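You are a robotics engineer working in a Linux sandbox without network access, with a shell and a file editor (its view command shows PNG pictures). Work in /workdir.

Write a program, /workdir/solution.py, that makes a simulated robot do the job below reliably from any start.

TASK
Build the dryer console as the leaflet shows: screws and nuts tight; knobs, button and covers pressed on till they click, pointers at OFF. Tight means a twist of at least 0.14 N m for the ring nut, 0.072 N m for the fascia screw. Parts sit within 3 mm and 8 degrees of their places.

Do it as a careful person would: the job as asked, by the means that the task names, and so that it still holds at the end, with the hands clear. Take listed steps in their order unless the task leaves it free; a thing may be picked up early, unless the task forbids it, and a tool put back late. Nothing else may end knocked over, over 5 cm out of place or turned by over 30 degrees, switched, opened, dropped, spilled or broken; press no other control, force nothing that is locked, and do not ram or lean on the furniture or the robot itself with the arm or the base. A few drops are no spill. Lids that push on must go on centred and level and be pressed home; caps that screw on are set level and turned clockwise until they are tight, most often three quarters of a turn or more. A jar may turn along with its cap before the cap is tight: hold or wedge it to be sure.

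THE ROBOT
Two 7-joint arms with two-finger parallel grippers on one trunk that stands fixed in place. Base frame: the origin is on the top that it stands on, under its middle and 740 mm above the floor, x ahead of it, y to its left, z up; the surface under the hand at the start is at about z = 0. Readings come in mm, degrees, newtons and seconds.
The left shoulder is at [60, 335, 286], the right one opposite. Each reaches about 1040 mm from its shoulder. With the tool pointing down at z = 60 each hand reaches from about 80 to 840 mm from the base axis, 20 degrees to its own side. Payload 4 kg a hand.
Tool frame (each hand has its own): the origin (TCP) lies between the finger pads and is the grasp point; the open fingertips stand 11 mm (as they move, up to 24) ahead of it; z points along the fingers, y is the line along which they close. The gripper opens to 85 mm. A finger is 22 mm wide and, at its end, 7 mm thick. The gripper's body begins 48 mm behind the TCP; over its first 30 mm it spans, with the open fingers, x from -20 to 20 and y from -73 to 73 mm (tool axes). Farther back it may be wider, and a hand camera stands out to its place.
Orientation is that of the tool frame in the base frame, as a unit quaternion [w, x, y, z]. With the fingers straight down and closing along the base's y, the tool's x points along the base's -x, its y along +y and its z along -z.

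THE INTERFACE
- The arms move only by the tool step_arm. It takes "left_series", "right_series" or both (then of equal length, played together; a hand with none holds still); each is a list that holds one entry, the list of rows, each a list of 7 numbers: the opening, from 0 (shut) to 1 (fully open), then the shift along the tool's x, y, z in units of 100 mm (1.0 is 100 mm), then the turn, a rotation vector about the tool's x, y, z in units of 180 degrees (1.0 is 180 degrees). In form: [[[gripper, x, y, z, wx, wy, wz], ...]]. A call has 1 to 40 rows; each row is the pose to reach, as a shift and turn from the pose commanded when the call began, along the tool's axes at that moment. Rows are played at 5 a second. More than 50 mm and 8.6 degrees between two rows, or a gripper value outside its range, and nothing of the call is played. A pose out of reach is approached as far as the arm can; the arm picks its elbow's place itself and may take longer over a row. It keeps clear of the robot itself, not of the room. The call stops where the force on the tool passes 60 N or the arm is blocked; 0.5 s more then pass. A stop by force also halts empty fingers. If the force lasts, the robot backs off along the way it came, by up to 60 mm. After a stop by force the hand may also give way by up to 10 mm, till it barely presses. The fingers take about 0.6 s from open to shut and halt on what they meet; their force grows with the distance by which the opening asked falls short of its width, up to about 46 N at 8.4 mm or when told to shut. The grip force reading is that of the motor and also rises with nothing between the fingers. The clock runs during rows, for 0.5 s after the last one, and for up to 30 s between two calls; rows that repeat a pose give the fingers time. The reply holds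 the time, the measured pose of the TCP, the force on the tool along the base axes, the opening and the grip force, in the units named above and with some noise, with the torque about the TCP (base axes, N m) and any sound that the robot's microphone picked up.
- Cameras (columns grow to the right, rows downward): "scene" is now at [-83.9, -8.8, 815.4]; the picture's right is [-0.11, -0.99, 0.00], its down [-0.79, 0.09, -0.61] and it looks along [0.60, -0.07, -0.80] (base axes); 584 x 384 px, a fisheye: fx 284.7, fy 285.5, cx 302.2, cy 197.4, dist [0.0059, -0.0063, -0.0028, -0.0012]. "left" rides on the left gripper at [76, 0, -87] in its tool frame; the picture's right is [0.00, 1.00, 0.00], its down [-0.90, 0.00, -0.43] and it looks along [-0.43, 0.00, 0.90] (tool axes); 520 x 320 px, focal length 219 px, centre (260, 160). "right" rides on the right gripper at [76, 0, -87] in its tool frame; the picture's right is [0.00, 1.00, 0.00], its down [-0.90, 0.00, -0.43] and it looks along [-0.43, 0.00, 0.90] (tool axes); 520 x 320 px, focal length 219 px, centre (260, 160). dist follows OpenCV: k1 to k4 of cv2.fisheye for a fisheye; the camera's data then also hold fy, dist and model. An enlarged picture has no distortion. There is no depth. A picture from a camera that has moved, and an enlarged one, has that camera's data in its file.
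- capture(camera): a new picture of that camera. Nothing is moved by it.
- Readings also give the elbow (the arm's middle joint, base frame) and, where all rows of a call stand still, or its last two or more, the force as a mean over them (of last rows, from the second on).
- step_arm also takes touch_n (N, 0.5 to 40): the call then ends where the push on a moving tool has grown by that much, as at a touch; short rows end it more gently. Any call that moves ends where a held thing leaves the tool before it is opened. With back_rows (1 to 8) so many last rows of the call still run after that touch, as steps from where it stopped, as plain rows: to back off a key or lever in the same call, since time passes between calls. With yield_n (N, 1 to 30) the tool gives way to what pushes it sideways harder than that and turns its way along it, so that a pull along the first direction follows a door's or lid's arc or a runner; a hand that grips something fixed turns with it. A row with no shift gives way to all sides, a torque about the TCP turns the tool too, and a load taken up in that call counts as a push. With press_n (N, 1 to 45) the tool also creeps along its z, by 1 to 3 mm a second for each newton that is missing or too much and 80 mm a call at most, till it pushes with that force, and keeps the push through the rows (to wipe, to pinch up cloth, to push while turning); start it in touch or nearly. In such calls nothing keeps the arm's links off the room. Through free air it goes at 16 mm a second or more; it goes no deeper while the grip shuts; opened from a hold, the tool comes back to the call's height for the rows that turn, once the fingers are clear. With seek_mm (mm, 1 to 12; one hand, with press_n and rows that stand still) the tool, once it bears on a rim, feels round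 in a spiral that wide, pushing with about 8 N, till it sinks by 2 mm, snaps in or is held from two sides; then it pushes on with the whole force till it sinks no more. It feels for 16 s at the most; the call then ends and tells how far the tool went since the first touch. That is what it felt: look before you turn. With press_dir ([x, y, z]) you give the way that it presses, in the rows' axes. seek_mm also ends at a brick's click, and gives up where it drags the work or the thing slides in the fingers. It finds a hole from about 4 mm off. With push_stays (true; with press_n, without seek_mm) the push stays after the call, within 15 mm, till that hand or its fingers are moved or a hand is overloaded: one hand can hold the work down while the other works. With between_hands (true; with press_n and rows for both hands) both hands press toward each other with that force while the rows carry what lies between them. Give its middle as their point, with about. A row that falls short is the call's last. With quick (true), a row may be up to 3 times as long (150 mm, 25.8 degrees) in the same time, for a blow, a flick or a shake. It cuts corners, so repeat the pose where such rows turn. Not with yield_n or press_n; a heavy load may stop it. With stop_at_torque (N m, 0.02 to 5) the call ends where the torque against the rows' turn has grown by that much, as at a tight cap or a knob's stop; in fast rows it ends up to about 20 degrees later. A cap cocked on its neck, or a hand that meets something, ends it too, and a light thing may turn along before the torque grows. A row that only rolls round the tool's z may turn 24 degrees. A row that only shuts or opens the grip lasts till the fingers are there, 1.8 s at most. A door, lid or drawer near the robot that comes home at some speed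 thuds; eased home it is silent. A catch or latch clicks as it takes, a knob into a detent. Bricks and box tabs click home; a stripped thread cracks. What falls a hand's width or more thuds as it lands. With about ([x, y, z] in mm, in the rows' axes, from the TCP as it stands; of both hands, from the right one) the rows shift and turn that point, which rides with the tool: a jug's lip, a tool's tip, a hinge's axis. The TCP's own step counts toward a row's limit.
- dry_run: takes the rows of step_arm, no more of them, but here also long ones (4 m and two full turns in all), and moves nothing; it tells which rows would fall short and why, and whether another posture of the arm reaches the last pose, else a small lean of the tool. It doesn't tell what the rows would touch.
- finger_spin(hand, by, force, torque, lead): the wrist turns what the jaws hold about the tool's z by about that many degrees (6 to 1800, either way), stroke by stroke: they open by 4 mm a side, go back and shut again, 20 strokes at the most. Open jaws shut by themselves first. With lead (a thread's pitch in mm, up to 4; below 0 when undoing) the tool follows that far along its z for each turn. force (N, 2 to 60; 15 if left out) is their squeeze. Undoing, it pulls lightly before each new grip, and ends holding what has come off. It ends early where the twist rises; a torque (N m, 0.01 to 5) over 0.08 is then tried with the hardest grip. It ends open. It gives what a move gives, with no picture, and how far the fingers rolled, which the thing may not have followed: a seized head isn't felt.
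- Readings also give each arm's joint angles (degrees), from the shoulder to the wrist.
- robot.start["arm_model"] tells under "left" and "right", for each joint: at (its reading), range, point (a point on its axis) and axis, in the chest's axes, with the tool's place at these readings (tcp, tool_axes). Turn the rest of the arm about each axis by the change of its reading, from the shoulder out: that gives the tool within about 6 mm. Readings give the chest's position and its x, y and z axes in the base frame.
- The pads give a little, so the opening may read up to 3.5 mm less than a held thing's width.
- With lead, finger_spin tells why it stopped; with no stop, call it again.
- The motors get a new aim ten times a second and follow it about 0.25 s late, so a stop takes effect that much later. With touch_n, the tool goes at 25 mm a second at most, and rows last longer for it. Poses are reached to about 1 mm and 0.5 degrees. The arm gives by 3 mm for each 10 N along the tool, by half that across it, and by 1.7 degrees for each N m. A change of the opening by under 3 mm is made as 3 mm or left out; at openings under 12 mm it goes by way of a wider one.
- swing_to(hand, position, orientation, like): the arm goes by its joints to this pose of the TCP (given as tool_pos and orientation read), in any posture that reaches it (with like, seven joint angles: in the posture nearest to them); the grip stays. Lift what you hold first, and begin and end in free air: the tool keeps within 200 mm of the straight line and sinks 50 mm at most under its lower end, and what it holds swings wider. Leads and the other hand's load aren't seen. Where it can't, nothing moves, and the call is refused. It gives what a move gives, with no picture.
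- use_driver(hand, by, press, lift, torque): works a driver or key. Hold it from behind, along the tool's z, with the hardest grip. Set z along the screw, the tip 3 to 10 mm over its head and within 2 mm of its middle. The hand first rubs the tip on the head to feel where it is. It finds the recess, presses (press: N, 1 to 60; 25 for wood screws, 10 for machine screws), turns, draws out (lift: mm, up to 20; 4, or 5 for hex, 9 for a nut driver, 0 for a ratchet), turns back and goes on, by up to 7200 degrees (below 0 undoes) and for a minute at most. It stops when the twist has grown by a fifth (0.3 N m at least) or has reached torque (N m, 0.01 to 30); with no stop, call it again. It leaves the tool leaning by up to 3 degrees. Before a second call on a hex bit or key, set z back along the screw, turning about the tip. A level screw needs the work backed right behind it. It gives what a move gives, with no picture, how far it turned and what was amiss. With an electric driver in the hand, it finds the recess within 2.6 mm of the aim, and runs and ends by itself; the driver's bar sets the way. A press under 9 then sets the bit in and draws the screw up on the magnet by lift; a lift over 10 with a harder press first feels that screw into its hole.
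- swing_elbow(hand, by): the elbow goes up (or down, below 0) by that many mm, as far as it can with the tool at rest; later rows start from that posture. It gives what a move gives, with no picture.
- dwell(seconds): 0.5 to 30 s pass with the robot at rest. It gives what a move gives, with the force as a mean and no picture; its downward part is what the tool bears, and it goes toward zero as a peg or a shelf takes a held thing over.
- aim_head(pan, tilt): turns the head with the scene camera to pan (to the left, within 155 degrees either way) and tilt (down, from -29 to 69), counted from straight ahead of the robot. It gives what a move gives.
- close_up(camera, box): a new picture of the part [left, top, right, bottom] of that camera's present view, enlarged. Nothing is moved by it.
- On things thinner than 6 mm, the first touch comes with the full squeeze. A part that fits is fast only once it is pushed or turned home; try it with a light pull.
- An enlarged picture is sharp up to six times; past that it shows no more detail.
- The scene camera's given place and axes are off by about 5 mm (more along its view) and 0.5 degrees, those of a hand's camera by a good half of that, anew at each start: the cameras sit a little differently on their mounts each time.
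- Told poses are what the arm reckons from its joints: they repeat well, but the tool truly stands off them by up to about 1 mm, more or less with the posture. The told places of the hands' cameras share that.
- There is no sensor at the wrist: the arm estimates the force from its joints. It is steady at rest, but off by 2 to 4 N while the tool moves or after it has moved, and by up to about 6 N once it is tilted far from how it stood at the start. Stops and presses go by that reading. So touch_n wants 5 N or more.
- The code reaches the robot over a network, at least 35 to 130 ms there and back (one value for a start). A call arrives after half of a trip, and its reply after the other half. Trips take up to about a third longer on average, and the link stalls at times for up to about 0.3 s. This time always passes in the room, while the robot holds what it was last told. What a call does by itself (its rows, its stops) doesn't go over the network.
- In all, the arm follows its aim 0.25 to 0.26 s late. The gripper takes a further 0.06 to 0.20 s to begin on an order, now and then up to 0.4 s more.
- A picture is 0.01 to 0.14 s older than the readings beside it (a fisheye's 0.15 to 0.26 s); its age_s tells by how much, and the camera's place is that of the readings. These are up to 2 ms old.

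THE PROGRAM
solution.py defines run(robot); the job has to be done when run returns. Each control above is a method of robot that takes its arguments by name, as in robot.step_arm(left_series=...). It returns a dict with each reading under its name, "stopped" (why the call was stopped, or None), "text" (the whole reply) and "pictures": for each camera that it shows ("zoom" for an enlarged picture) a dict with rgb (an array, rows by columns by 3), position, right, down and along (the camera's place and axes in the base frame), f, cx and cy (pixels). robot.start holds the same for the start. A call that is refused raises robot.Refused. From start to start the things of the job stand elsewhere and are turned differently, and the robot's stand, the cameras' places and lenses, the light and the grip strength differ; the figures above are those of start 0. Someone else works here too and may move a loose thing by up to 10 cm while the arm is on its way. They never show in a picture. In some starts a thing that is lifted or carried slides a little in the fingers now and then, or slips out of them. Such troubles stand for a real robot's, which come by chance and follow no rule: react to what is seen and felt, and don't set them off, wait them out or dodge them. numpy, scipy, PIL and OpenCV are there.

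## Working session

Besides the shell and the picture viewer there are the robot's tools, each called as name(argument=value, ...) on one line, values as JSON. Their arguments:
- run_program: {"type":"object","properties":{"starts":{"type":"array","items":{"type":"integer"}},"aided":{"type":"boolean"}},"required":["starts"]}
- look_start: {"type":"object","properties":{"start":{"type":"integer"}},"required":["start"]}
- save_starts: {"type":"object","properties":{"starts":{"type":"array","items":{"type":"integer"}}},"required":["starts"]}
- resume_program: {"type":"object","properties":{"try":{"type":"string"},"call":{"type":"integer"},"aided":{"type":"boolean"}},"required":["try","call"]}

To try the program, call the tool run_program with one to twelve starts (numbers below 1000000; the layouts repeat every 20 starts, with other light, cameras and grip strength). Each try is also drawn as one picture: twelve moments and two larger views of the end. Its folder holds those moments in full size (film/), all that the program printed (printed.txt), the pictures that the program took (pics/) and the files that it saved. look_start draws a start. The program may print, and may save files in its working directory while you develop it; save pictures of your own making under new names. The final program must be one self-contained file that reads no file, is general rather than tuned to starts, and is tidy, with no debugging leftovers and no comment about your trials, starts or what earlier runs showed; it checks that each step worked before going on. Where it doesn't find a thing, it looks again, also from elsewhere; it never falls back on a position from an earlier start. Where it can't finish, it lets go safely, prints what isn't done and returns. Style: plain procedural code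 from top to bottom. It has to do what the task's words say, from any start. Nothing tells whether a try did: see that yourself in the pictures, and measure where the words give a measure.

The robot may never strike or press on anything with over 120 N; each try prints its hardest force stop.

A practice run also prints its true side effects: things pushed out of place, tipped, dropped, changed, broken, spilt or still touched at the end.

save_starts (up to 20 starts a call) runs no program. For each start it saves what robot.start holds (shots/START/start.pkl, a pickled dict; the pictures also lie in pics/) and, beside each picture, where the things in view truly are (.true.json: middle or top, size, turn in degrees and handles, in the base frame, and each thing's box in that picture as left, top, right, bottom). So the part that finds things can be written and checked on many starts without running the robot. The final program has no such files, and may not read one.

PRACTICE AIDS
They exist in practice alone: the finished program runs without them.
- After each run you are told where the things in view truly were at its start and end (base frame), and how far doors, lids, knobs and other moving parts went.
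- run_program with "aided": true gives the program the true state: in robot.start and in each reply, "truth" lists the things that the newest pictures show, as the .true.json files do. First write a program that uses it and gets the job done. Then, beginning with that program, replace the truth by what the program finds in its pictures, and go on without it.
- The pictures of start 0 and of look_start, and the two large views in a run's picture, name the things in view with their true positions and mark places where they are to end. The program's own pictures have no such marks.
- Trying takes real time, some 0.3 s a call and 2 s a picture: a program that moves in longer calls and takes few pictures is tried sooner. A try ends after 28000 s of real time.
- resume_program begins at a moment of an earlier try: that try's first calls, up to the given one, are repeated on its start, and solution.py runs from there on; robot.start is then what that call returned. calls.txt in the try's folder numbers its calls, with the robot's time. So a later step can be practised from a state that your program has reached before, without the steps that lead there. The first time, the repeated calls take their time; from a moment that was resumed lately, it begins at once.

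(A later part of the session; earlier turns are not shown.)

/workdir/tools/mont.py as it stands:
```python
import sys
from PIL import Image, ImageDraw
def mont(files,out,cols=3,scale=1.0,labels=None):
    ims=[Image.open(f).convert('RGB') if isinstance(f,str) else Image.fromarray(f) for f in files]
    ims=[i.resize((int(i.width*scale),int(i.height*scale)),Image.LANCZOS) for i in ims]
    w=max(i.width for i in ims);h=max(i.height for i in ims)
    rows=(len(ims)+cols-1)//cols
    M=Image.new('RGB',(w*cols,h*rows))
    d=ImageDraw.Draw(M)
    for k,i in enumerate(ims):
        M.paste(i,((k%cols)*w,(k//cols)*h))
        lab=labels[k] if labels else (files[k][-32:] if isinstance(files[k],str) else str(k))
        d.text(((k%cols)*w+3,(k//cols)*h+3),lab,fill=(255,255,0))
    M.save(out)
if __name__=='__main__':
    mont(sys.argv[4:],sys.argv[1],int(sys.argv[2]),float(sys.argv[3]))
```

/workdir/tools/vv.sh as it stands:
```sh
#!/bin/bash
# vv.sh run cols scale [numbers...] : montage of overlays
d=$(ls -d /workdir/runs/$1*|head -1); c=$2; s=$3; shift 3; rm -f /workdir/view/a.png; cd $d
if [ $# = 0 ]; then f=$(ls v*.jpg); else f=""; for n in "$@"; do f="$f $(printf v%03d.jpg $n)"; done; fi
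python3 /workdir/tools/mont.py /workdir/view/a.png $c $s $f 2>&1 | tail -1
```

```bash
cd /workdir; cat src/h_handle.py
```

```text
# ---------------------------------------------------------------- choosing a grip

HOVER = 45.                     # how far the hand stands back to look at what it is about to take
STAGE_X = (134, 70, 26)         # places on the fascia where a part can be left to be taken anew


def lying(part):
    return tilt_of(part["pose"]) > 45


def points_of(part):
    return carry(part["pose"], SHAPES[part["name"]]["edges"][:, :3])


def manners(part):
    """The manners in which a part can be handled, the best first."""
    name, how, tilt = part["name"], HANDLING[part["name"]], tilt_of(part["pose"])
    if not lying(part):
        return [how | dict(lean=lean, goals=["seat"] + ["fascia"] * (level_at(part["pose"][:3, 3]) < FASCIA_Z)) for lean in LEANS]
    if name == "fascia screw":
        return SCREW_ON_ITS_SIDE
    up, boxy, result = bearing(part["pose"][2]), SHAPES[name]["period"] > 0, []
    spins = (90 * round(up / 90) if boxy else up) + np.arange(0, 360 if tilt > 150 else 1, 90)
    for depth, (lean, by), spin in product((5, -6 if boxy else 2), RIGHTINGS, spins):
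        before, after = (resting(name, turn(y=-angle) @ turn(z=-spin)) for angle in (tilt, max(0, tilt - by)))
        result.append(how | dict(width=GIRTHS.get(name, [how["width"]] * 2)[round(spin / 90) % 2], base=inverse(before), rest=after,
                                  tips=middle_of(name, before)[2] - depth, yaws=[180 * (lean > 0)], lean=lean, goals=["tray"]))
    return result


def lowest(pose, width):
    """The height of the fingertips' lowest point."""
    points = hand_points(width)
    return carry(pose, points[points[:, 2] > 0])[:, 2].min()


def grips(how, aside):
    """The poses that a part can have in the tool frame, with the fingertips above the floor that it stands on."""
    grasp = shift(z=how["tips"] + 5) @ DOWN @ turn(y=how["lean"]) @ shift(aside, 0, 5 - tip_length(how["width"]))
    lift = max(0., .7 - lowest(grasp, how["width"]))
    return [inverse(how["base"] @ turn(z=yaw) @ raised(grasp, lift)) for yaw in how["yaws"] if lift < 2.3]


def squared(part, target, held):
    """The target, turned as far as the part allows so that the fingers close along the console."""
    if part["name"] in KEYED or lying(part):
        return target
    return target @ turn(z=90 - yaw_of(inverse(held) @ DOWN))


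def free_spots(part):
    """The places on each tray that have the most room round them."""
    obstacles = [thing for thing in things(but=part) if thing[1] is not SHAPES["switch tray"]]
    rings = [ring(r, 14, step=12.)[:, :3] for r in (0.1, 30, 60)]
    spots = [carry(PLACE[tray], list(product((-40, 0, 40), range(-105, 106, 35), [TRAY_Z]))) for tray in TRAYS.values() if tray in PLACE]
    return [spot for group in spots for spot in sorted(group, key=lambda spot: sum(clearance(spot + points, obstacles) for points in rings))[-3:]]


def choices(part, how, seat):
    """Where a part can go next, in the housing's frame and the best first, with the heights of mouth and stop there."""
    if "tray" in how["goals"]:
        return [([inverse(PLACE["housing"]) @ upright(spot, yaw) @ how["rest"] for spot in free_spots(part) for yaw in range(0, 360, 30)], 0., 0.)]
    seats = [[seat]]
    if lying(part):
        seats = [[shift(x, 0, seat[2, 3]) @ turn(z=bearing([x, 0]) + yaw) for yaw in range(-50, 51, 10)]
                 for x in sorted({seat[0, 3], SCREW_X})]
    stages = [shift(x, 0, FASCIA_Z) @ (LYING_SCREW if lying(part) else np.eye(4)) for x in STAGE_X if not WANTED["fascia"]]
    return [(group, how["mouth"], how["stop"]) for group in seats if "seat" in how["goals"]] \
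        + [([stage], 0., 0.) for stage in stages if "fascia" in how["goals"] and apart(PLACE["housing"] @ stage, part["pose"]) > 20]


def room_at(pose, width, floor, obstacles):
    """The hand's clearance at a pose; the floor that its fingertips work on doesn't count."""
    points = carry(pose, hand_points(width))
    near = np.linalg.norm(points[:, :2] - pose[:2, 3], axis=1) < 70
    points[near, 2] = np.maximum(points[near, 2], floor + 5)
    return clearance(points, obstacles + [(np.eye(4), TABLE)])


def rate(part, way, strict):
    """The cost of a way to take a part and set it down; not a number if it can't be done so."""
    hand, width = way["hand"], way["width"]
    pick, on_housing = part["pose"] @ inverse(way["held"]), raised(way["target"] @ inverse(way["held"]), way["stop"])
    place = PLACE["housing"] @ on_housing
    if strict and not lying(part) and max(awkwardness(hand, pick), awkwardness(hand, place)) > 130:
        return np.nan
    if any(pose[2, 0] < -.75 or tilt_of(pose @ DOWN) > 80 for pose in (pick, place)):
        return np.nan
    if "tray" in way["goals"]:
        if lowest(place, width) < TRAY_Z + .5:
            return np.nan
    elif lowest(on_housing, width) < FASCIA_Z * (not WANTED["fascia"]) or (lies_over(place) and on_housing[0, 3] * SIDE[hand] < 0):
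        return np.nan
    poses = [pick, place, at_least(place, SWING_LEVEL)] + [at_least(pick, SWING_LEVEL)] * bool(lies_over(pick))
    spare = min(slack(hand, pose) - 8 * lies_over(pose) for pose in poses)
    if spare < 0:
        return np.nan
    floor = 0. if WANTED["fascia"] else level_at(place[:3, 3])
    room = room_at(place, width + 8, floor, things(but=part)) + 2 * (not lies_over(place))
    if room < (2.5 if strict else .5):
        return np.nan
    stretch = sum(np.linalg.norm(pose[:2, 3] - SHOULDER[hand][:2]) for pose in (pick, place))
    return awkwardness(hand, pick) + (-8 * min(spare, 20) if lies_over(place) else awkwardness(hand, place) / 2) \
        + stretch / 2 - 15 * (min(way["room"], 9) + min(room, 9)) - 60 * is_near(hand, pick @ shift(z=-HOVER))


def best_way(part, how, seat):
    """The best way to take a part toward its seat in one manner, if there is any; it varies from failure to failure."""
    floor, obstacles = min(level_at(part["pose"][:3, 3]), points_of(part)[:, 2].min() + 5), things(but=part)
    groups = [[how | dict(held=held, span=span, room=room_at(part["pose"] @ inverse(held), span, floor, obstacles))
               for held in grips(how, aside)] for span, aside in product((how["width"] + 12, how["width"] + 6), how["asides"])]
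    if not any(grip["room"] > .5 for group in groups for grip in group):
        return None
    for strict, (targets, mouth, stop), group in product((True, False), choices(part, how, seat), groups):
        ways = [dict(grip, hand=hand, target=squared(part, target, grip["held"]), mouth=mouth, stop=stop)
                for hand, grip, target in product(HANDS, group, targets) if grip["room"] > (2.5 if strict else .5)]
        costs = np.array([rate(part, way, strict) for way in ways])
        if not np.isnan(costs).all():
            whims = np.random.default_rng(failures(part)).normal(0, 60 * (failures(part) > 0), len(ways))
            return ways[np.nanargmin(costs + whims)]
    return None


def plan(part, seat):
    """The way to take a part in the best manner that is free, or in a later one where that has failed twice."""
    ways = list(islice(filter(None, (best_way(part, how, seat) for how in manners(part))), max(1, failures(part))))
    return ways[-1] if ways else None


# ---------------------------------------------------------------- taking and setting down

def approach(robot, part, seat):
    """Brings a hand over a part and looks at it from there. Returns the way to take it."""
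    for looks in range(4):
        way = plan(part, seat)
        if way is None:
            drag_clear(robot, part, seat)
            continue
        hover = part["pose"] @ inverse(way["held"]) @ shift(z=-HOVER)
        if looks and is_near(way["hand"], hover):
            return way
        travel(robot, way["hand"], hover, way["span"])
        see_part(robot, way["hand"], part)
        if tilt_of(part["pose"]) < 2.5:
            part["pose"] = settled(part["name"], part["pose"])
    lose(part, part["pose"][:3, 3])
    raise Mishap("no grip on it is free")


def top_of(part):
    points = points_of(part)
    return shift(*points[points[:, 2] > points[:, 2].max() - 1.5].mean(0))


def drag_clear(robot, part, seat):
    """Draws a part that lies hemmed in toward the open, with the shut fingertips on its top."""
    obstacles, points = things(but=part), points_of(part) + [0, 0, 3]
    strokes = [shift(*step) for step in ring(25, 0, step=13.)[:, :3]]
    stroke = max(strokes, key=lambda stroke: sum(clearance(points + share * stroke[:3, 3], obstacles) for share in (.2, .5, 1)))

    def ease(choice):
        hand, pose = choice[0], top_of(part) @ choice[1]
        return min(min(slack(hand, at), room_at(at, 0, 0., obstacles), 4) for at in (pose, stroke @ pose)) - awkwardness(hand, pose) / 300

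    touches = [turn(z=yaw) @ DOWN @ shift(z=-tip_length(0)) for yaw in ALL_ROUND]
    hand, touch = max(product(HANDS, touches), key=ease)
    if ease((hand, touch)) < -2 or part["name"] == "fascia" or (clearance(points, obstacles) > 15 and not lying(part)):
        return
    travel(robot, hand, raised(top_of(part) @ touch, HOVER), 15 + SHAPES[part["name"]]["size"])
    see_part(robot, hand, part)
    if plan(part, seat):
        return
    move(robot, hand, raised(top_of(part) @ touch, 12), grip=0, rest=2)
    feel_down(robot, hand, top_of(part) @ touch, 12.)
    move(robot, hand, raised(tool(hand), -2.5), raised(stroke @ tool(hand), -2.5), step=4.)
    move(robot, hand, raised(tool(hand), 6), step=3.)
    move(robot, hand, raised(tool(hand), HOVER), grip=20)
    part["pose"] = stroke @ part["pose"]
    see_part(robot, hand, part)


def feel_down(robot, hand, goal, beyond=0.):
    """Goes gently down to a pose or somewhat beyond. Returns how far above that pose the hand ends."""
    move(robot, hand, raised(goal, -beyond), touch_n=7)
    return tool(hand)[2, 3] - goal[2, 3]


def take(robot, part, way):
    """Grips a part. Returns its pose in the tool frame."""
    hand, name, grasp = way["hand"], part["name"], part["pose"] @ inverse(way["held"])
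    move(robot, hand, grasp @ shift(z=-min(SHAPES[name]["face"] - way["tips"] + 6, 20) - 15 * lies_over(grasp)), grip=way["span"])
    if feel_down(robot, hand, grasp, 3.5 * (way["tips"] < 2 and name != "fascia")) > 3:
        raise Mishap("the fingers came down on something")
    least, most = (way["width"] - 2, way["width"] + 2) if way["mouth"] else (2.5, way["width"] + 5)
    if not least < set_grip(robot, hand, 0) < most:
        set_grip(robot, hand, way["span"], 2)
        raise Mishap("the fingers didn't close on it")
    held = way["held"].copy()
    held[[0, 2], 3] = (inverse(tool(hand)) @ part["pose"])[[0, 2], 3]
    return held


def line_up(robot, hand, name, held, target, mouth):
    """Brings a held part down over its target, looking at both on the way. Returns its pose in the tool frame.
    The fascia hides the housing under it, so it is first held to one side."""
    stations = [shift(0, -85, mouth + 24)] * (name == "fascia") + [shift(z=mouth + 24), shift(z=max(mouth, 2) + 4)]
    for attempt in range(3):
        for station in stations:
            goal = PLACE["housing"] @ station @ target @ inverse(held)
            point = raised(PLACE["housing"] @ target, station[2, 3] + 5)[:3, 3]
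            if station is not stations[-1]:
                travel(robot, hand, goal)
            elif feel_down(robot, hand, goal) > 2.5:
                break
            if name == "fascia" and station is not stations[0]:
                held = see_held(look(robot, hand, point, 110), name, held)
                continue
            held, seen = see_both(robot, hand, name, held, point)
            if not seen:
                break
        else:
            return held
        survey(robot, hand, *viewpoint_for(point)[1:] if attempt else (tool(hand)[0, 3] - 40, tool(hand)[1, 3]))
    raise Mishap("it can't be lined up")


def wiggle(robot, hand):
    """Rubs a held part round on what it has caught on."""
    turns = np.radians(np.arange(0, 1080, 60))
    play(robot, hand, [shift(2 * np.cos(a), 2 * np.sin(a), 1.) @ turn(z=.5 * np.sin(2.4 * a)) for a in turns] + [np.eye(4)])


def lower(robot, hand, name, held, goal, depth):
    """Lowers a held part to its goal, which lies that deep in its mouth; where it catches, it is tried a little to each side."""
    tries = [(0, 0, 0)] + [(r * np.cos(a), r * np.sin(a), r * np.sin(2.4 * a) * min(1, 60 / SHAPES[name]["size"]))
                           for r in (1.2, 2.2) for a in np.radians([0, 180, 90, 270, 45, 225, 135, 315])]
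    gaps = [depth]
    for x, y, yaw in tries:
        aim = shift(x, y) @ shift(*goal[:3, 3]) @ turn(z=yaw) @ shift(*-goal[:3, 3]) @ goal @ inverse(held)
        move(robot, hand, raised(aim, gaps[-1] + 2.5))
        gap = feel_down(robot, hand, aim, 3.)
        if name == "fascia" and 1.5 < gap < 7:
            wiggle(robot, hand)
            gap = feel_down(robot, hand, aim, 3.)
        if name == "fascia screw" and 0 < depth and gap < 3:
            feel_down(robot, hand, aim, 2.)
            held = see_pushed_back(robot, hand, name, held)
            gap = (tool(hand) @ held)[2, 3] - goal[2, 3]
        gaps.append(gap)
        goes_no_deeper = sum(other < depth - 3 for other in gaps) >= (8 if name == "fascia" else 4) and gap < min(gaps) + .7
        if gap < 2.2 or not depth or goes_no_deeper:
            return
        move(robot, hand, raised(tool(hand), 2.5))
    raise Mishap("it doesn't go into its place")


def ease_off(robot, hand):
    """Takes the hand's push off what it has set down."""
    push = READINGS[hand + "_force"][2]
    if push > 4:
        play(robot, hand, [inverse(tool(hand)) @ raised(tool(hand), .2 * push)])


def stand_screw(robot, hand, held, target):
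    """Stands a held screw in the fascia's hole, and draws that hole over the thread with it."""
    mouth, stop = HANDLING["fascia screw"]["mouth"], HANDLING["fascia screw"]["stop"]
    offset = see_fascia_offset(robot, hand, held, target)
    lower(robot, hand, "fascia screw", held, shift(*offset, stop) @ PLACE["housing"] @ target, mouth - stop)
    if np.linalg.norm(offset) > 1.2:
        ease_off(robot, hand)
        over_thread = shift(*-offset) @ tool(hand)
        move(robot, hand, raised(tool(hand), 1.), raised(over_thread, 1.), step=1.)
        feel_down(robot, hand, over_thread, 1.5)


def release(robot, hand):
    ease_off(robot, hand)
    set_grip(robot, hand, opening(hand) + 8, 3)
    move(robot, hand, raised(tool(hand), 6), raised(tool(hand), HOVER))


def put_back(robot, hand, part, held):
    """Sets a held part down where it was taken, or else where the hand is."""
    try:
        if not holding(hand):
            raise Mishap("it has been dropped")
        move(robot, hand, at_least(tool(hand), SWING_LEVEL))
        travel(robot, hand, at_least(part["pose"] @ inverse(held), SWING_LEVEL))
    except (Mishap, robot.Refused):
        lose(part, tool(hand)[:3, 3])
    if holding(hand):
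        feel_down(robot, hand, tool(hand), tool(hand)[2, 3])
        release(robot, hand)


def bring(robot, part, seat):
    """Takes a part and sets it on its seat, or on a place from which it can go there next."""
    name, way = part["name"], approach(robot, part, seat)
    hand, target, mouth, stop = way["hand"], way["target"], way["mouth"], way["stop"]
    held = take(robot, part, way)
    try:
        if "tray" in way["goals"]:
            travel(robot, hand, raised(PLACE["housing"] @ target @ inverse(held), 25))
            feel_down(robot, hand, tool(hand), 35.)
            release(robot, hand)
            return lose(part, (PLACE["housing"] @ target)[:3, 3])
        held = line_up(robot, hand, name, held, target, mouth)
        if name == "fascia screw" and mouth:
            stand_screw(robot, hand, held, target)
        else:
            lower(robot, hand, name, held, raised(PLACE["housing"] @ target, stop), mouth - stop)
    except (Mishap, robot.Refused):
        put_back(robot, hand, part, held)
        raise
    release(robot, hand)
    part["pose"] = raised(PLACE["housing"] @ target, stop)
    see_as_set(robot, hand, part)


def is_on(part, seat):
    """Whether a part stands on its seat, as far down as it goes by itself."""
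    name, offset = part["name"], inverse(PLACE["housing"] @ seat) @ part["pose"]
    true_turn = abs(wrap(yaw_of(offset), 360 if name in KEYED else SHAPES[name]["period"] or 1)) < 7
    return np.linalg.norm(offset[:2, 3]) < 2.5 and offset[2, 3] < HANDLING[name]["stop"] + 3 and tilt_of(offset) < 7 and true_turn


# ---------------------------------------------------------------- making parts fast

def hand_over(robot, part, height, width):
    """Brings the nearest hand that reaches a part over it, with its wrist in the middle of its range. Returns that hand."""
    point = carry(part["pose"], [0, 0, height + tip_length(width)])
    hands = [hand for hand in HANDS if slack(hand, at_ease(hand, point)) > 0]
    if not hands:
        raise Trouble(f"the {part['name']} is out of reach")
    hand = min(hands, key=lambda hand: apart(tool(hand), part["pose"]))
    travel(robot, hand, at_ease(hand, point), width)
    return hand


def run_down(robot, hand, width):
    """Spins a loose screw or nut down its thread with a light grip."""
    angles = [*range(-24, -121, -24), *range(-120, 121, 24), *range(120, -1, -24)]
    grips = [width + 10] * 5 + [width - 2.5] * 11 + [width + 10] * 6
    for _ in range(8):
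        play(robot, hand, [turn(z=angle) for angle in angles], grips)


def tighten(robot, part, seat):
    """Turns a screw or nut with the fingertips until the twist says that it is tight and it is seen to be down."""
    name, width = part["name"], HANDLING[part["name"]]["width"]
    torque, pitch = {"fascia screw": (.1, .8), "ring nut": (.2, 1.)}[name]
    tight = False
    for _ in range(8):
        hand = hand_over(robot, part, 45, width + 10)
        see_part(robot, hand, part)
        if not is_on(part, seat):
            raise Mishap("it has left its seat")
        loose = (inverse(PLACE["housing"] @ seat) @ part["pose"])[2, 3] > 2.5
        if tight and not loose:
            return
        grasp = hand_pose([*part["pose"][:2, 3], FASCIA_Z + tip_length(width)], hand_terms(hand, tool(hand))[3])
        move(robot, hand, raised(grasp, 14))
        if feel_down(robot, hand, grasp, 4.) > 3:
            raise Mishap("the fingers came down on something")
        move(robot, hand, raised(tool(hand), 1.))
        if loose:
            run_down(robot, hand, width)
        for _ in range(5):
            reply = note(robot.finger_spin(hand=hand, by=720, force=15, torque=torque, lead=pitch))
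            GRIP[hand] = opening(hand)
            if reply["stopped"]:
                break
        tight = "twist" in (reply["stopped"] or "")
        part["pose"] = PLACE["housing"] @ seat
    raise Mishap("it doesn't get tight")


def push_home(robot, hand, home):
    """Pushes ever harder on what is under the shut fingertips. Returns whether it clicks, or is down under the full push."""
    move(robot, hand, raised(home, 10))
    gap = feel_down(robot, hand, home, 3.)
    for pushes in range(1, 16):
        reply = play(robot, hand, [shift(z=2.5)] * 2)
        clicked, gap = "snap" in str(reply.get("heard")), min(gap, tool(hand)[2, 3] - home[2, 3])
        if clicked or reply["stopped"] or READINGS[hand + "_force"][2] > 47:
            break
    play(robot, hand, [shift(z=-2.5 * row) for row in range(2, pushes + 6, 2)])
    return clicked or gap < 1.2


def press(robot, part, seat):
    """Presses a part on until it clicks. One that has caught is rubbed into place; a cover is else set on anew."""
    top = {"control knob": 26., "start button": 13., "end cover": 22.}[part["name"]]
    hand = hand_over(robot, part, top + 25, 0)
    home = hand_pose(carry(PLACE["housing"] @ seat, [0, 0, top + tip_length(0)]), yaw_of(PLACE["housing"]) + 90)
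    down = push_home(robot, hand, home)
    if not down:
        feel_down(robot, hand, home)
        wiggle(robot, hand)
        down = push_home(robot, hand, home)
    move(robot, hand, raised(home, 35), grip=50)
    if down:
        part["pose"] = PLACE["housing"] @ seat
    see_part(robot, hand, part)
    if not down and part["name"] == "end cover":
        bring(robot, part, seat)
    if not (down and is_on(part, seat)):
        raise Mishap("it hasn't clicked on")
```

```bash
cd /workdir; cat tools/sl.sh; for s in 51 66; do echo "#### $s"; grep -n "== step\|MISHAP\|DROPPED" runs/040_start$s/log.txt | cut -c1-150; done
```

```text
#!/bin/bash
# sl.sh run from to [width]: compact log between patterns
sed -n "/$2/,/$3/p" /workdir/runs/$1/log.txt | grep -v SURVEY | sed -E "s/ rt=[0-9]+//; s/ j \[[^]]*\] / /; s/ t=[0-9.]+//; s/step_arm//; s/\{'touch_n': 7\}//; s/stops so far.*//; s/stopped in row [0-9]* \([a-z]* hand\)://; s/the force on the tool changed.*/touch/; s/ +/ /g; s/fascia screw/screw/; s/<(bring|install)//" | cut -c1-${4:-140}
#### 51
33:== step 0 timer switch call 52 t=64.0
56:== step 1 heat switch call 67 t=87.3
78:== step 2 signal switch call 81 t=102.5
102:== step 3 buzzer call 96 t=121.8
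124:== step 4 time display call 110 t=138.2
133:DROPPED at [456. -44.  74.] 12
135:!! MISHAP FORCED DROP
144:== step 0 timer switch call 128 t=172.8
149:== step 1 heat switch call 130 t=174.4
154:== step 2 signal switch call 132 t=176.0
158:== step 3 buzzer call 134 t=177.7
162:== step 4 time display call 136 t=179.3
163:== step 5 start switch call 136 t=179.3
185:== step 6 fascia call 150 t=196.3
209:== step 7 fascia screw call 166 t=213.2
265:== step 8 fascia screw call 210 t=356.2
320:== step 9 ring nut call 253 t=495.8
387:== step 10 ring nut call 298 t=632.8
397:DROPPED at [453. -19.  83.] 6
399:!! MISHAP FORCED DROP
446:== step 11 ring nut call 344 t=775.6
489:== step 12 start button call 375 t=896.9
530:== step 13 control knob call 407 t=935.7
590:== step 14 control knob call 448 t=986.6
627:== step 15 control knob call 476 t=1021.3
661:== step 16 end cover call 501 t=1052.2
694:== step 17 end cover call 525 t=1077.4
707:!! MISHAP it isn't where it was
723:!! MISHAP it isn't where it was
733:!! MISHAP it isn't where it was
742:!! MISHAP it isn't where it was
#### 66
23:== step 0 timer switch call 45 t=60.4
46:== step 1 heat switch call 59 t=83.4
55:DROPPED at [ 504. -336.   75.] 8
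57:!! MISHAP FORCED DROP
133:== step 0 timer switch call 130 t=281.1
138:== step 1 heat switch call 132 t=283.0
139:== step 2 signal switch call 132 t=283.0
162:== step 3 buzzer call 146 t=300.5
184:== step 4 time display call 160 t=317.7
207:== step 5 start switch call 175 t=335.4
235:== step 6 fascia call 195 t=357.3
244:!! MISHAP the fingers didn't close on it
250:!! MISHAP it isn't where it was
262:!! MISHAP the fingers didn't close on it
268:!! MISHAP it isn't where it was
297:== step 7 fascia screw call 245 t=440.8
306:DROPPED at [ 489. -424.  145.] 14
308:!! MISHAP FORCED DROP
338:!! MISHAP no grip on it is free
426:== step 8 fascia screw call 344 t=664.6
440:!! MISHAP no grip on it is free
463:!! MISHAP no grip on it is free
597:== step 9 ring nut call 467 t=912.1
639:== step 10 ring nut call 498 t=1033.8
706:== step 11 ring nut call 544 t=1171.1
748:== step 12 start button call 575 t=1288.7
781:== step 13 control knob call 599 t=1315.8
817:== step 14 control knob call 625 t=1348.7
859:== step 15 control knob call 656 t=1385.4
901:== step 16 end cover call 687 t=1421.6
934:== step 17 end cover call 710 t=1448.2
```

```bash
cd /workdir; sed -n 694,800p runs/040_start51/log.txt | sed -E "s/ rt=[0-9]+//; s/ j \[[^]]*\] / /; s/ t=[0-9.]+//; s/step_arm//; s/ +/ /g" | cut -c1-260; echo; sed -n 235,297p runs/040_start66/log.txt | sed -E "s/ rt=[0-9]+//; s/ j \[[^]]*\] / /; s/ t=[0-9.]+//; s/step_arm//; s/ +/ /g" | cut -c1-230
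```

```text
== step 17 end cover call 525
 plan NONE
526 travel<drag_clear r 5 [433.5, -466.0, 95.2] F [1.1, -1.4, 0.8] w 60.4 0.0 
 fit v108 end cover q=0.76 [ 434.5 -468.9 4.1 0.1 -0.4 92. ] d [-3.1 -0.5 0.1 -0.2 -0.3 0.9] 
 plan NONE
528 drag_clear<approach r 3 [434.9, -468.6, 62.4] F [2.0, -0.7, 1.0] w 0.0 33.2 
529 feel_down<drag_clear r 1 {'touch_n': 7} [434.6, -468.2, 49.9] F [3.7, -0.5, 2.7] w 0.0 34.5 STOP stopped in row 1 (right hand): the force on the tool changed by as much as was asked; the commanded pose now lies on the row's line, as far along as t
530 drag_clear<approach r 8 [447.7, -490.8, 49.7] F [0.2, 0.9, 6.8] w 0.0 33.1 
531 drag_clear<approach r 3 [447.5, -490.2, 52.9] F [1.2, 0.6, 0.0] w 0.0 33.3 
532 drag_clear<approach r 2 [447.0, -489.9, 98.4] F [2.7, -1.3, -1.2] w 20.0 0.0 
 fit v109 end cover q=0.10 [ 443.5 -487.6 4.2 0. -0.4 92. ] d [ 3. 3.4 0. -0.1 0. -0.1] 
 fit v109 end cover q=0.23 [ 439.2 -487. 8.7 4.2 2.9 91.1] d [ 3.8 7.6 4.6 4.7 -0.6 -0.9] W
 tumbled v109 end cover [ 447. -491. 17.] q=0.45 [ 434. -469. 18.] tilt 8 col 0.80
!! MISHAP it isn't where it was
534 back_off<back_off r 1 [447.5, -489.5, 114.8] F [1.3, -1.9, -0.3] w 20.0 0.1 
535 travel<overview r 7 [406.5, -491.1, 310.5] F [0.8, -1.1, -0.4] w 84.8 0.0 
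 SURVEY p08 {'leaflet': [299.0, 44.0, 101.0], 'housing': [465.0, -153.0, 96.0], 'switch ': [543.0, -506.0, 92.0], 'knob tr': [521.0, 204.0, 89.0]} [('end cover', 434, -509, 0.47), ('end cover', 433, -431, 0.56), ('post', 386, 199, 0.78), ('post', 385, 148, 0.7
 plan NONE
541 travel<drag_clear r 7 [434.6, -469.2, 94.6] F [2.9, 0.1, 1.8] w 60.0 0.1 
 fit v110 end cover q=0.70 [ 434.6 -469.2 4. 0.1 -0.4 92. ] d [ 0.6 -0.1 0. -0.2 -0.3 0.1] 
 plan NONE
543 drag_clear<approach r 3 [434.9, -469.3, 62.3] F [4.5, -0.2, 2.6] w 0.0 35.1 
544 feel_down<drag_clear r 1 {'touch_n': 7} [435.8, -469.2, 49.9] F [2.2, -0.6, 2.7] w 0.0 33.7 STOP stopped in row 1 (right hand): the force on the tool changed by as much as was asked; the commanded pose now lies on the row's line, as far along as t
545 drag_clear<approach r 8 [447.8, -490.9, 49.9] F [-0.8, 1.3, 8.2] w 0.0 36.1 
546 drag_clear<approach r 3 [447.7, -491.0, 52.9] F [1.6, 0.8, 0.4] w 0.0 35.4 
547 drag_clear<approach r 2 [447.5, -491.1, 98.6] F [1.3, -0.6, 0.3] w 20.0 0.0 
 fit v111 end cover q=0.17 [ 441.2 -488.9 4.1 -0. -0.5 92. ] d [ 2.2 5.8 0.1 -0.2 0. 0.1] 
 fit v111 end cover q=0.24 [ 439.6 -488.5 8.5 4. 3. 91.6] d [ 2.6 7.4 4.4 4.6 -0.4 -0.3] W
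 tumbled v111 end cover [ 447. -491. 17.] q=0.48 [ 434. -471. 17.] tilt 4 col 0.80
!! MISHAP it isn't where it was
549 back_off<back_off r 1 [447.9, -490.9, 115.0] F [1.3, -0.1, 0.3] w 20.0 0.0 
550 travel<overview r 7 [407.1, -491.3, 309.9] F [1.7, 0.1, -0.6] w 85.2 0.0 
 SURVEY p09 {'leaflet': [299.0, 44.0, 101.0], 'housing': [465.0, -153.0, 96.0], 'switch ': [543.0, -506.0, 92.0], 'knob tr': [521.0, 204.0, 89.0]} [('end cover', 434, -509, 0.47), ('end cover', 433, -431, 0.56), ('post', 386, 199, 0.78), ('post', 385, 148, 0.7
 plan right w 48.0 lean 0 hand [ 479. -365. 64. 189. -2. 5.] target [212. 0. 26. 0. 0. 0.] 0.0s
556 travel<approach r 8 [483.8, -362.9, 108.5] F [5.2, 0.9, 0.6] w 48.4 0.0 
 fit v112 housing q=0.70 [ 465. -153. -0.1 -0.3 -0.2 96.1] d [ 0.4 0.1 -0. -0.3 0.1 0. ] 
 fit v112 end cover q=0.29 [ 462.5 -367. 29.4 2.8 6.1 95.9] d [ 1.6 -1. -0.2 -0.1 0.1 -2.6] 
 fit v112 end cover q=0.26 [ 470.8 -367.7 24.1 -0.1 6.7 95.2] d [-0.3 -9.1 -5.5 -1.4 2.4 -3.1] W
 tumbled v112 end cover [ 463. -368. 43.] q=0.15 [ 508. -370. 82.] tilt 58 col 0.50
!! MISHAP it isn't where it was
558 back_off<back_off r 1 [483.3, -363.3, 114.9] F [4.3, 0.0, -0.1] w 48.4 0.1 
559 travel<overview r 7 [422.4, -368.7, 310.5] F [1.4, -1.3, 1.3] w 85.2 0.1 
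 SURVEY p10 {'leaflet': [299.0, 44.0, 101.0], 'housing': [465.0, -153.0, 96.0], 'switch ': [543.0, -506.0, 92.0], 'knob tr': [521.0, 204.0, 89.0]} [('end cover', 434, -509, 0.47), ('end cover', 433, -431, 0.56), ('post', 386, 199, 0.78), ('post', 385, 148, 0.7
 plan NONE
565 travel<drag_clear r 7 [428.9, -417.1, 96.8] F [1.8, -0.6, 1.3] w 60.4 0.1 
 fit v113 end cover q=0.13 [ 432.7 -435. 4.6 5.3 -4.6 91.9] d [-4.1 0.3 -0.1 -0.1 -0.1 0.4] 
 fit v113 end cover q=0.36 [ 430.1 -437.9 4.5 5. -5.9 92. ] d [-7. 3. -0.2 -1.2 -0.7 0.4] W
 tumbled v113 end cover [ 433. -432. 18.] q=0.08 [ 439. -440. 24.] tilt 57 col 1.00
!! MISHAP it isn't where it was
567 back_off<back_off r 1 [429.0, -416.9, 115.6] F [2.7, -0.3, 1.1] w 60.4 0.0 
568 travel<overview r 7 [392.8, -431.6, 310.2] F [4.0, 0.2, -0.2] w 85.2 0.1 
 SURVEY p11 {'leaflet': [299.0, 44.0, 101.0], 'housing': [465.0, -153.0, 96.0], 'switch ': [543.0, -506.0, 92.0], 'knob tr': [521.0, 204.0, 89.0]} [('end cover', 434, -509, 0.47), ('post', 386, 199, 0.78), ('post', 385, 148, 0.75), ('end cover', 422, -434, 0.4
 plan right w 48.0 lean 12 hand [ 444. -469. 45. 182. -2. -15.] target [212. 0. 26. 0. 0. 0.] 0.1s
574 travel<approach r 7 [431.9, -467.2, 88.0] F [2.6, -1.1, -1.0] w 48.4 0.0 
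 fit v114 end cover q=0.74 [ 435.2 -470.9 5.2 -3.7 0.1 92.2] d [ 0.3 0.4 -0.8 0.2 0. 0.1] 
 plan right w 48.0 lean 12 hand [ 444. -469. 44. 183. -2. -14.] target [212. 0. 26. 0. 0. 0.] 0.1s
576 take<bring r 1 [440.6, -468.0, 58.9] F [2.5, -1.5, -0.6] w 48.4 0.2 
577 feel_down<take r 1 {'touch_n': 7} [442.7, -468.7, 44.0] F [2.2, -2.2, -0.8] w 48.4 0.0 
578 take<bring r 1 [443.0, -469.5, 44.1] F [2.7, -1.9, -1.0] w 36.4 43.6 
579 travel<line_up r 15 [449.6, 59.3, 96.8] F [2.9, -0.3, -0.2] w 36.4 44.0 
 fit v115 end cover q=0.77 [440.8 58.9 57.1 0.5 -0.2 96. ] d [ 0.1 -0.1 1.1 0.3 -0.9 0.3] 
 fit v115 end cover q=0.77 [440.7 58.9 56.9 0.6 -0.1 96. ] d [ 0. -0.1 1.3 0.3 -1. 0.2] W
 fit v115 housing q=0.72 [ 464.3 -153.1 -0. 0.2 -0.2 95.7] d [-0.3 -1. 0.8 0. -0.2 -0.4] 
581 feel_down<line_up r 1 {'touch_n': 7} [452.8, 57.1, 76.7] F [2.2, 0.9, 0.4] w 36.4 43.6 
 fit v116 end cover q=0.77 [443.8 56.6 37.2 0.7 -0.4 95.9] d [-0.1 0. 0.1 0.3 0.1 0.1] 
 fit v116 end cover q=0.77 [443.9 56.6 37.3 0.6 -0.5 95.9] d [-0. 0. -0.1 0.3 0.2 0.1] W
 fit v116 housing q=0.81 [ 464.8 -153.2 1. -0.2 -0.3 95.8] d [-0.2 0.2 1.2 -0.3 -0.1 0.1] 
583 lower<bring r 1 [451.1, 59.9, 76.5] F [2.3, -1.3, 0.6] w 36.4 43.4 
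584 feel_down<lower r 1 {'touch_n': 7} [451.2, 58.2, 68.1] F [1.9, -0.1, 3.0] w 36.4 44.2 
585 release<bring r 3 [451.3, 58.4, 66.9] F [2.2, -1.2, 1.6] w 44.8 0.1 
586 release<bring r 2 [451.5, 58.0, 112.7] F [3.9, -0.4, 0.4] w 45.2 0.1 
 fit v117 housing q=0.83 [ 464.6 -153.3 0.9 -0.2 -0.1 95.8] d [-0. 0.3 0.9 -0.2 0. -0. ] 
 fit v117 end cover q=0.73 [442.9 57.3 29.8 -0.4 -0.3 95.9] d [-0.3 0.3 -0.5 -0.3 0.1 0.1] 
588 travel<hand_over r 9 [443.0, 57.3, 100.6] F [2.1, -1.4, 0.8] w 0.0 35.4 
589 push_home<press r 6 [442.7, 57.9, 83.2] F [2.6, -0.7, 0.2] w 0.0 35.4 
590 feel_down<push_home r 1 {'touch_n': 7} [443.0, 57.9, 73.6] F [1.8, 0.1, 1.5] w 0.0 34.9 STOP stopped in row 1 (right hand): the force on the tool changed by as much as was asked; the commanded pose now lies on the row's line, as far along as t
591 push_home<press r 2 [443.1, 58.1, 73.5] F [1.3, -0.3, 4.2] w 0.0 34.1 
592 push_home<press r 2 [443.2, 58.3, 73.4] F [-0.2, -1.8, 9.7] w 0.0 34.1 
593 push_home<press r 2 [443.2, 58.3, 73.3] F [-1.0, -1.7, 12.7] w 0.0 34.1 
594 push_home<press r 2 [443.4, 58.3, 73.2] F [-2.4, -2.9, 17.8] w 0.0 33.8 
595 push_home<press r 2 [442.6, 57.9, 72.2] F [-2.8, -4.6, 19.7] w 0.0 33.9 heard:snap
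596 push_home<press r 5 [442.7, 57.7, 86.1] F [2.2, 1.3, -1.5] w 0.0 35.4 
597 press<install r 1 [443.3, 58.1, 108.2] F [3.1, 0.2, -0.5] w 49.6 0.1 
 fit v118 housing q=0.82 [ 464.5 -153.4 0.4 -0.1 -0.1 95.7] d [-0. -0.3 0.3 -0.1 0. -0.1] 
 fit v118 end cover q=0.75 [443.4 57.9 26.8 -0.6 -0.5 96. ] d [ 0.3 0.1 0.5 -0.6 0.1 0.3] 
599 back_off<back_off r 1 [442.9, 57.6, 114.3] F [2.8, 0.3, 0.1] w 49.6 0.1 

== step 6 fascia call 195
 plan right w 70.0 lean 0 hand [ 659. -248. 36. 277. -0. -0.] target [ 0. 0. 33. 0. 0. 0.] 0.0s
196 travel<approach r 15 [659.0, -248.1, 82.3] F [-2.5, -0.2, 1.9] w 70.8 0.1 
 fit v037 fascia q=0.75 [ 658.7 -247.8 15.8 0. 0.1 97.4] d [ 0.6 0.1 -0.4 0.1 -0.3 0.1] 
 plan right w 70.0 lean 0 hand [ 659. -248. 36. 277. 0. 0.] target [ 0. 0. 33. 0. 0. 0.] 0.0s
198 take<bring r 1 [659.3, -246.7, 45.8] F [-2.8, 0.7, 0.6] w 70.8 0.0 
199 feel_down<take r 1 {'touch_n': 7} [657.7, -248.6, 36.3] F [-1.7, 0.0, 0.3] w 70.8 0.1 
200 take<bring r 1 [660.5, -247.9, 43.6] F [-3.8, 0.0, 10.1] w 0.0 26.0 
201 take<bring r 2 [660.5, -247.9, 43.8] F [-3.0, -0.1, 0.9] w 70.0 0.1 
!! MISHAP the fingers didn't close on it
202 back_off<back_off r 2 [658.9, -248.4, 107.4] F [-2.3, 0.9, 0.3] w 70.0 0.0 
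 plan right w 70.0 lean 0 hand [ 659. -248. 36. 277. 0. 0.] target [ 0. 0. 33. 0. 0. 0.] 0.0s
203 travel<approach r 1 [659.4, -247.9, 81.4] F [-2.2, 0.3, 2.2] w 70.0 0.1 
 fit v038 fascia q=0.15 [ 655.3 -249.1 16. 0.1 -0.1 97.1] d [-0.8 3.5 -0. -0. -0.2 -0.3] 
 fit v038 fascia q=0.16 [ 655.3 -245.7 18.5 -2.4 1.5 97.6] d [ 2.5 3. 2.5 -0.4 2.5 0.2] W
!! MISHAP it isn't where it was
205 back_off<back_off r 1 [658.0, -247.6, 114.3] F [-3.0, 0.6, 0.1] w 70.0 0.1 
206 travel<overview r 16 [619.3, -247.7, 250.9] F [-2.8, 0.8, -0.1] w 84.8 0.0 
 SURVEY p08 {'leaflet': [326.0, -70.0, 93.0], 'housing': [503.0, -255.0, 92.0], 'switch ': [547.0, -616.0, 91.0], 'knob tr': [500.0, 125.0, 89.0]} [('end cover', 525, 442, 0.5), ('fascia sc', 271, -24, 0.73), ('fascia sc', 414, -5
 plan right w 70.0 lean 0 hand [ 696. -244. 35. 277. 0. -0.] target [ 0. 0. 33. 0. 0. 0.] 0.0s
212 travel<approach r 16 [695.2, -243.4, 79.5] F [-0.7, 0.3, 0.4] w 70.0 0.1 
 fit v039 fascia q=0.73 [ 695.5 -242.9 15.5 -0. -0.1 97.3] d [ 0.7 0.2 0.3 0.3 -0. 0. ] 
 plan right w 70.0 lean 0 hand [ 696. -243. 36. 277. 0. 0.] target [ 0. 0. 33. 0. 0. 0.] 0.0s
214 take<bring r 1 [696.0, -243.3, 47.0] F [-1.3, 0.6, -0.3] w 70.0 0.0 
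215 feel_down<take r 1 {'touch_n': 7} [694.6, -242.5, 36.4] F [-1.5, 0.1, -1.2] w 70.0 0.1 
216 take<bring r 1 [696.8, -241.5, 45.6] F [-5.9, -0.3, 12.9] w 16.0 40.6 
217 take<bring r 2 [697.1, -241.5, 45.5] F [-2.1, -0.3, -0.6] w 69.6 0.1 
!! MISHAP the fingers didn't close on it
218 back_off<back_off r 2 [697.1, -242.2, 106.7] F [-1.9, -0.7, 0.1] w 69.6 0.0 
 plan right w 70.0 lean 0 hand [ 696. -243. 36. 277. 0. 0.] target [ 0. 0. 33. 0. 0. 0.] 0.0s
219 travel<approach r 1 [695.1, -242.6, 80.3] F [-1.8, -1.0, 1.8] w 69.6 0.1 
 fit v040 fascia q=0.08 [ 702.2 -243.9 15.9 -0.6 0.4 97.4] d [-1.9 -6.6 -0.1 -0.1 0.6 0.1] 
 fit v040 fascia q=0.13 [ 698.1 -236. 9. -1.9 -3. 96.3] d [ 6.5 -3.5 -7. -3.2 -0.5 -1. ] W
!! MISHAP it isn't where it was
221 back_off<back_off r 1 [694.1, -242.4, 114.6] F [-1.3, 0.3, 1.6] w 69.6 0.1 
222 travel<overview r 16 [655.5, -243.3, 251.4] F [-4.4, -0.3, 0.7] w 85.3 0.0 
 SURVEY p09 {'leaflet': [326.0, -70.0, 93.0], 'housing': [503.0, -255.0, 92.0], 'switch ': [547.0, -616.0, 91.0], 'knob tr': [500.0, 125.0, 89.0]} [('end cover', 525, 442, 0.5), ('fascia sc', 271, -24, 0.73), ('fascia sc', 414, -5
 plan right w 70.0 lean 0 hand [ 731. -237. 19. 278. 0. -1.] target [ 0. 0. 33. 0. 0. 0.] 0.0s
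228 travel<approach r 17 [731.5, -238.4, 63.5] F [-0.4, -0.9, 0.9] w 70.4 0.0 
 fit v041 fascia q=0.76 [ 730.3 -236.9 -0.8 -0.3 -0.5 98.5] d [ 0.6 0.8 0.3 0.1 -0.1 0.1] 
 plan right w 70.0 lean 0 hand [ 730. -237. 19. 279. 0. 0.] target [ 0. 0. 33. 0. 0. 0.] 0.0s
230 take<bring r 1 [730.9, -236.6, 31.3] F [-2.4, 2.1, 1.1] w 70.4 0.1 
231 feel_down<take r 1 {'touch_n': 7} [729.2, -236.6, 17.2] F [-1.7, 0.3, 1.5] w 70.4 0.1 
232 take<bring r 1 [729.6, -236.6, 18.3] F [-2.8, 0.3, 4.1] w 58.0 40.8 
233 travel<line_up r 8 [586.8, -251.8, 90.9] F [-3.2, -0.1, -1.1] w 58.0 40.9 
 fit v042 fascia q=0.75 [ 586.4 -251.9 72.3 -0. 0.1 92.6] d [-0.1 -0. -0. 0.1 0.1 0.2] 
 fit v042 fascia q=0.75 [ 586.4 -251.9 72.3 -0. 0.1 92.6] d [-0.1 -0. -0.1 0.1 0.1 0.2] W
 fit v042 housing q=0.66 [ 501.7 -254.3 -0.1 -0.3 -0.1 92.2] d [ 1. 1.5 -0.1 -0.3 0.1 -0.2] 
235 travel<line_up r 4 [502.9, -252.3, 91.2] F [-1.6, -0.6, -0.7] w 58.0 40.4 
 fit v043 fascia q=0.80 [ 503.1 -252.8 72. -0.6 0.2 92.1] d [-0.1 0. 0.1 -0. -0.3 0. ] 
 fit v043 fascia q=0.80 [ 503.1 -252.8 72. -0.6 0.2 92.1] d [-0.1 0. 0.1 -0. -0.3 0. ] W
237 feel_down<line_up r 1 {'touch_n': 7} [501.4, -253.9, 70.5] F [-3.7, -0.2, -0.7] w 58.0 40.4 
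 fit v044 fascia q=0.79 [ 501.4 -254. 51.8 -0.4 0.1 92.1] d [ 0.1 -0. -0.2 -0. 0.2 -0. ] 
 fit v044 fascia q=0.79 [ 501.4 -254.1 51.7 -0.4 0.1 92.1] d [ 0.1 -0. -0.2 0. 0.2 -0. ] W
239 lower<bring r 1 [501.4, -253.9, 69.2] F [-3.1, 0.1, -0.2] w 58.0 40.9 
240 feel_down<lower r 1 {'touch_n': 7} [501.4, -253.5, 55.5] F [-1.4, -1.0, 3.1] w 58.0 40.4 STOP stopped in row 1 (right hand): the force on the tool changed by as much as was asked; the commanded pose now lies on the row's line,
241 wiggle<lower r 19 [500.9, -253.2, 55.3] F [-2.2, -0.4, -2.1] w 58.0 40.6 
242 feel_down<lower r 1 {'touch_n': 7} [501.8, -255.1, 51.6] F [-2.9, 0.4, -0.4] w 58.0 40.2 STOP stopped in row 1 (right hand): the force on the tool changed by as much as was asked; the commanded pose now lies on the row's line,
243 release<bring r 3 [501.8, -254.0, 51.6] F [-2.1, -0.1, -0.3] w 66.4 0.1 
244 release<bring r 2 [500.8, -254.6, 95.7] F [-2.7, 1.2, 0.5] w 66.4 0.1 
 fit v045 housing q=0.65 [ 501.8 -254.3 -0.6 -0.2 -0.1 92.3] d [ 0. 0.1 -0.6 -0.2 0.1 0.1] 
 fit v045 fascia q=0.74 [ 501.7 -254.8 33. -0.1 -0.1 92.3] d [-0.5 -0. 0.6 0.1 -0. -0. ] 
== step 7 fascia screw call 245
```

```bash
cd /workdir; python3 tools/mont.py view/a.png 2 0.8 runs/040_start66/p08.jpg runs/040_start66/p09.jpg runs/040_start66/p02.jpg runs/040_start51/p08.jpg; tools/vv.sh 040_start66 2 1 37 38 39 40 2>&1 | tail -1; cp view/a.png view/b.png;  python3 tools/mont.py view/a.png 2 0.8 runs/040_start66/p08.jpg runs/040_start66/p09.jpg runs/040_start66/p02.jpg runs/040_start51/p08.jpg; ls runs/040_start66 | grep -v "^v\|^s\|^p[0-9]"
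```

```text
calls.txt
film
film.png
log.txt
moves.pkl
pics
printed.txt
```

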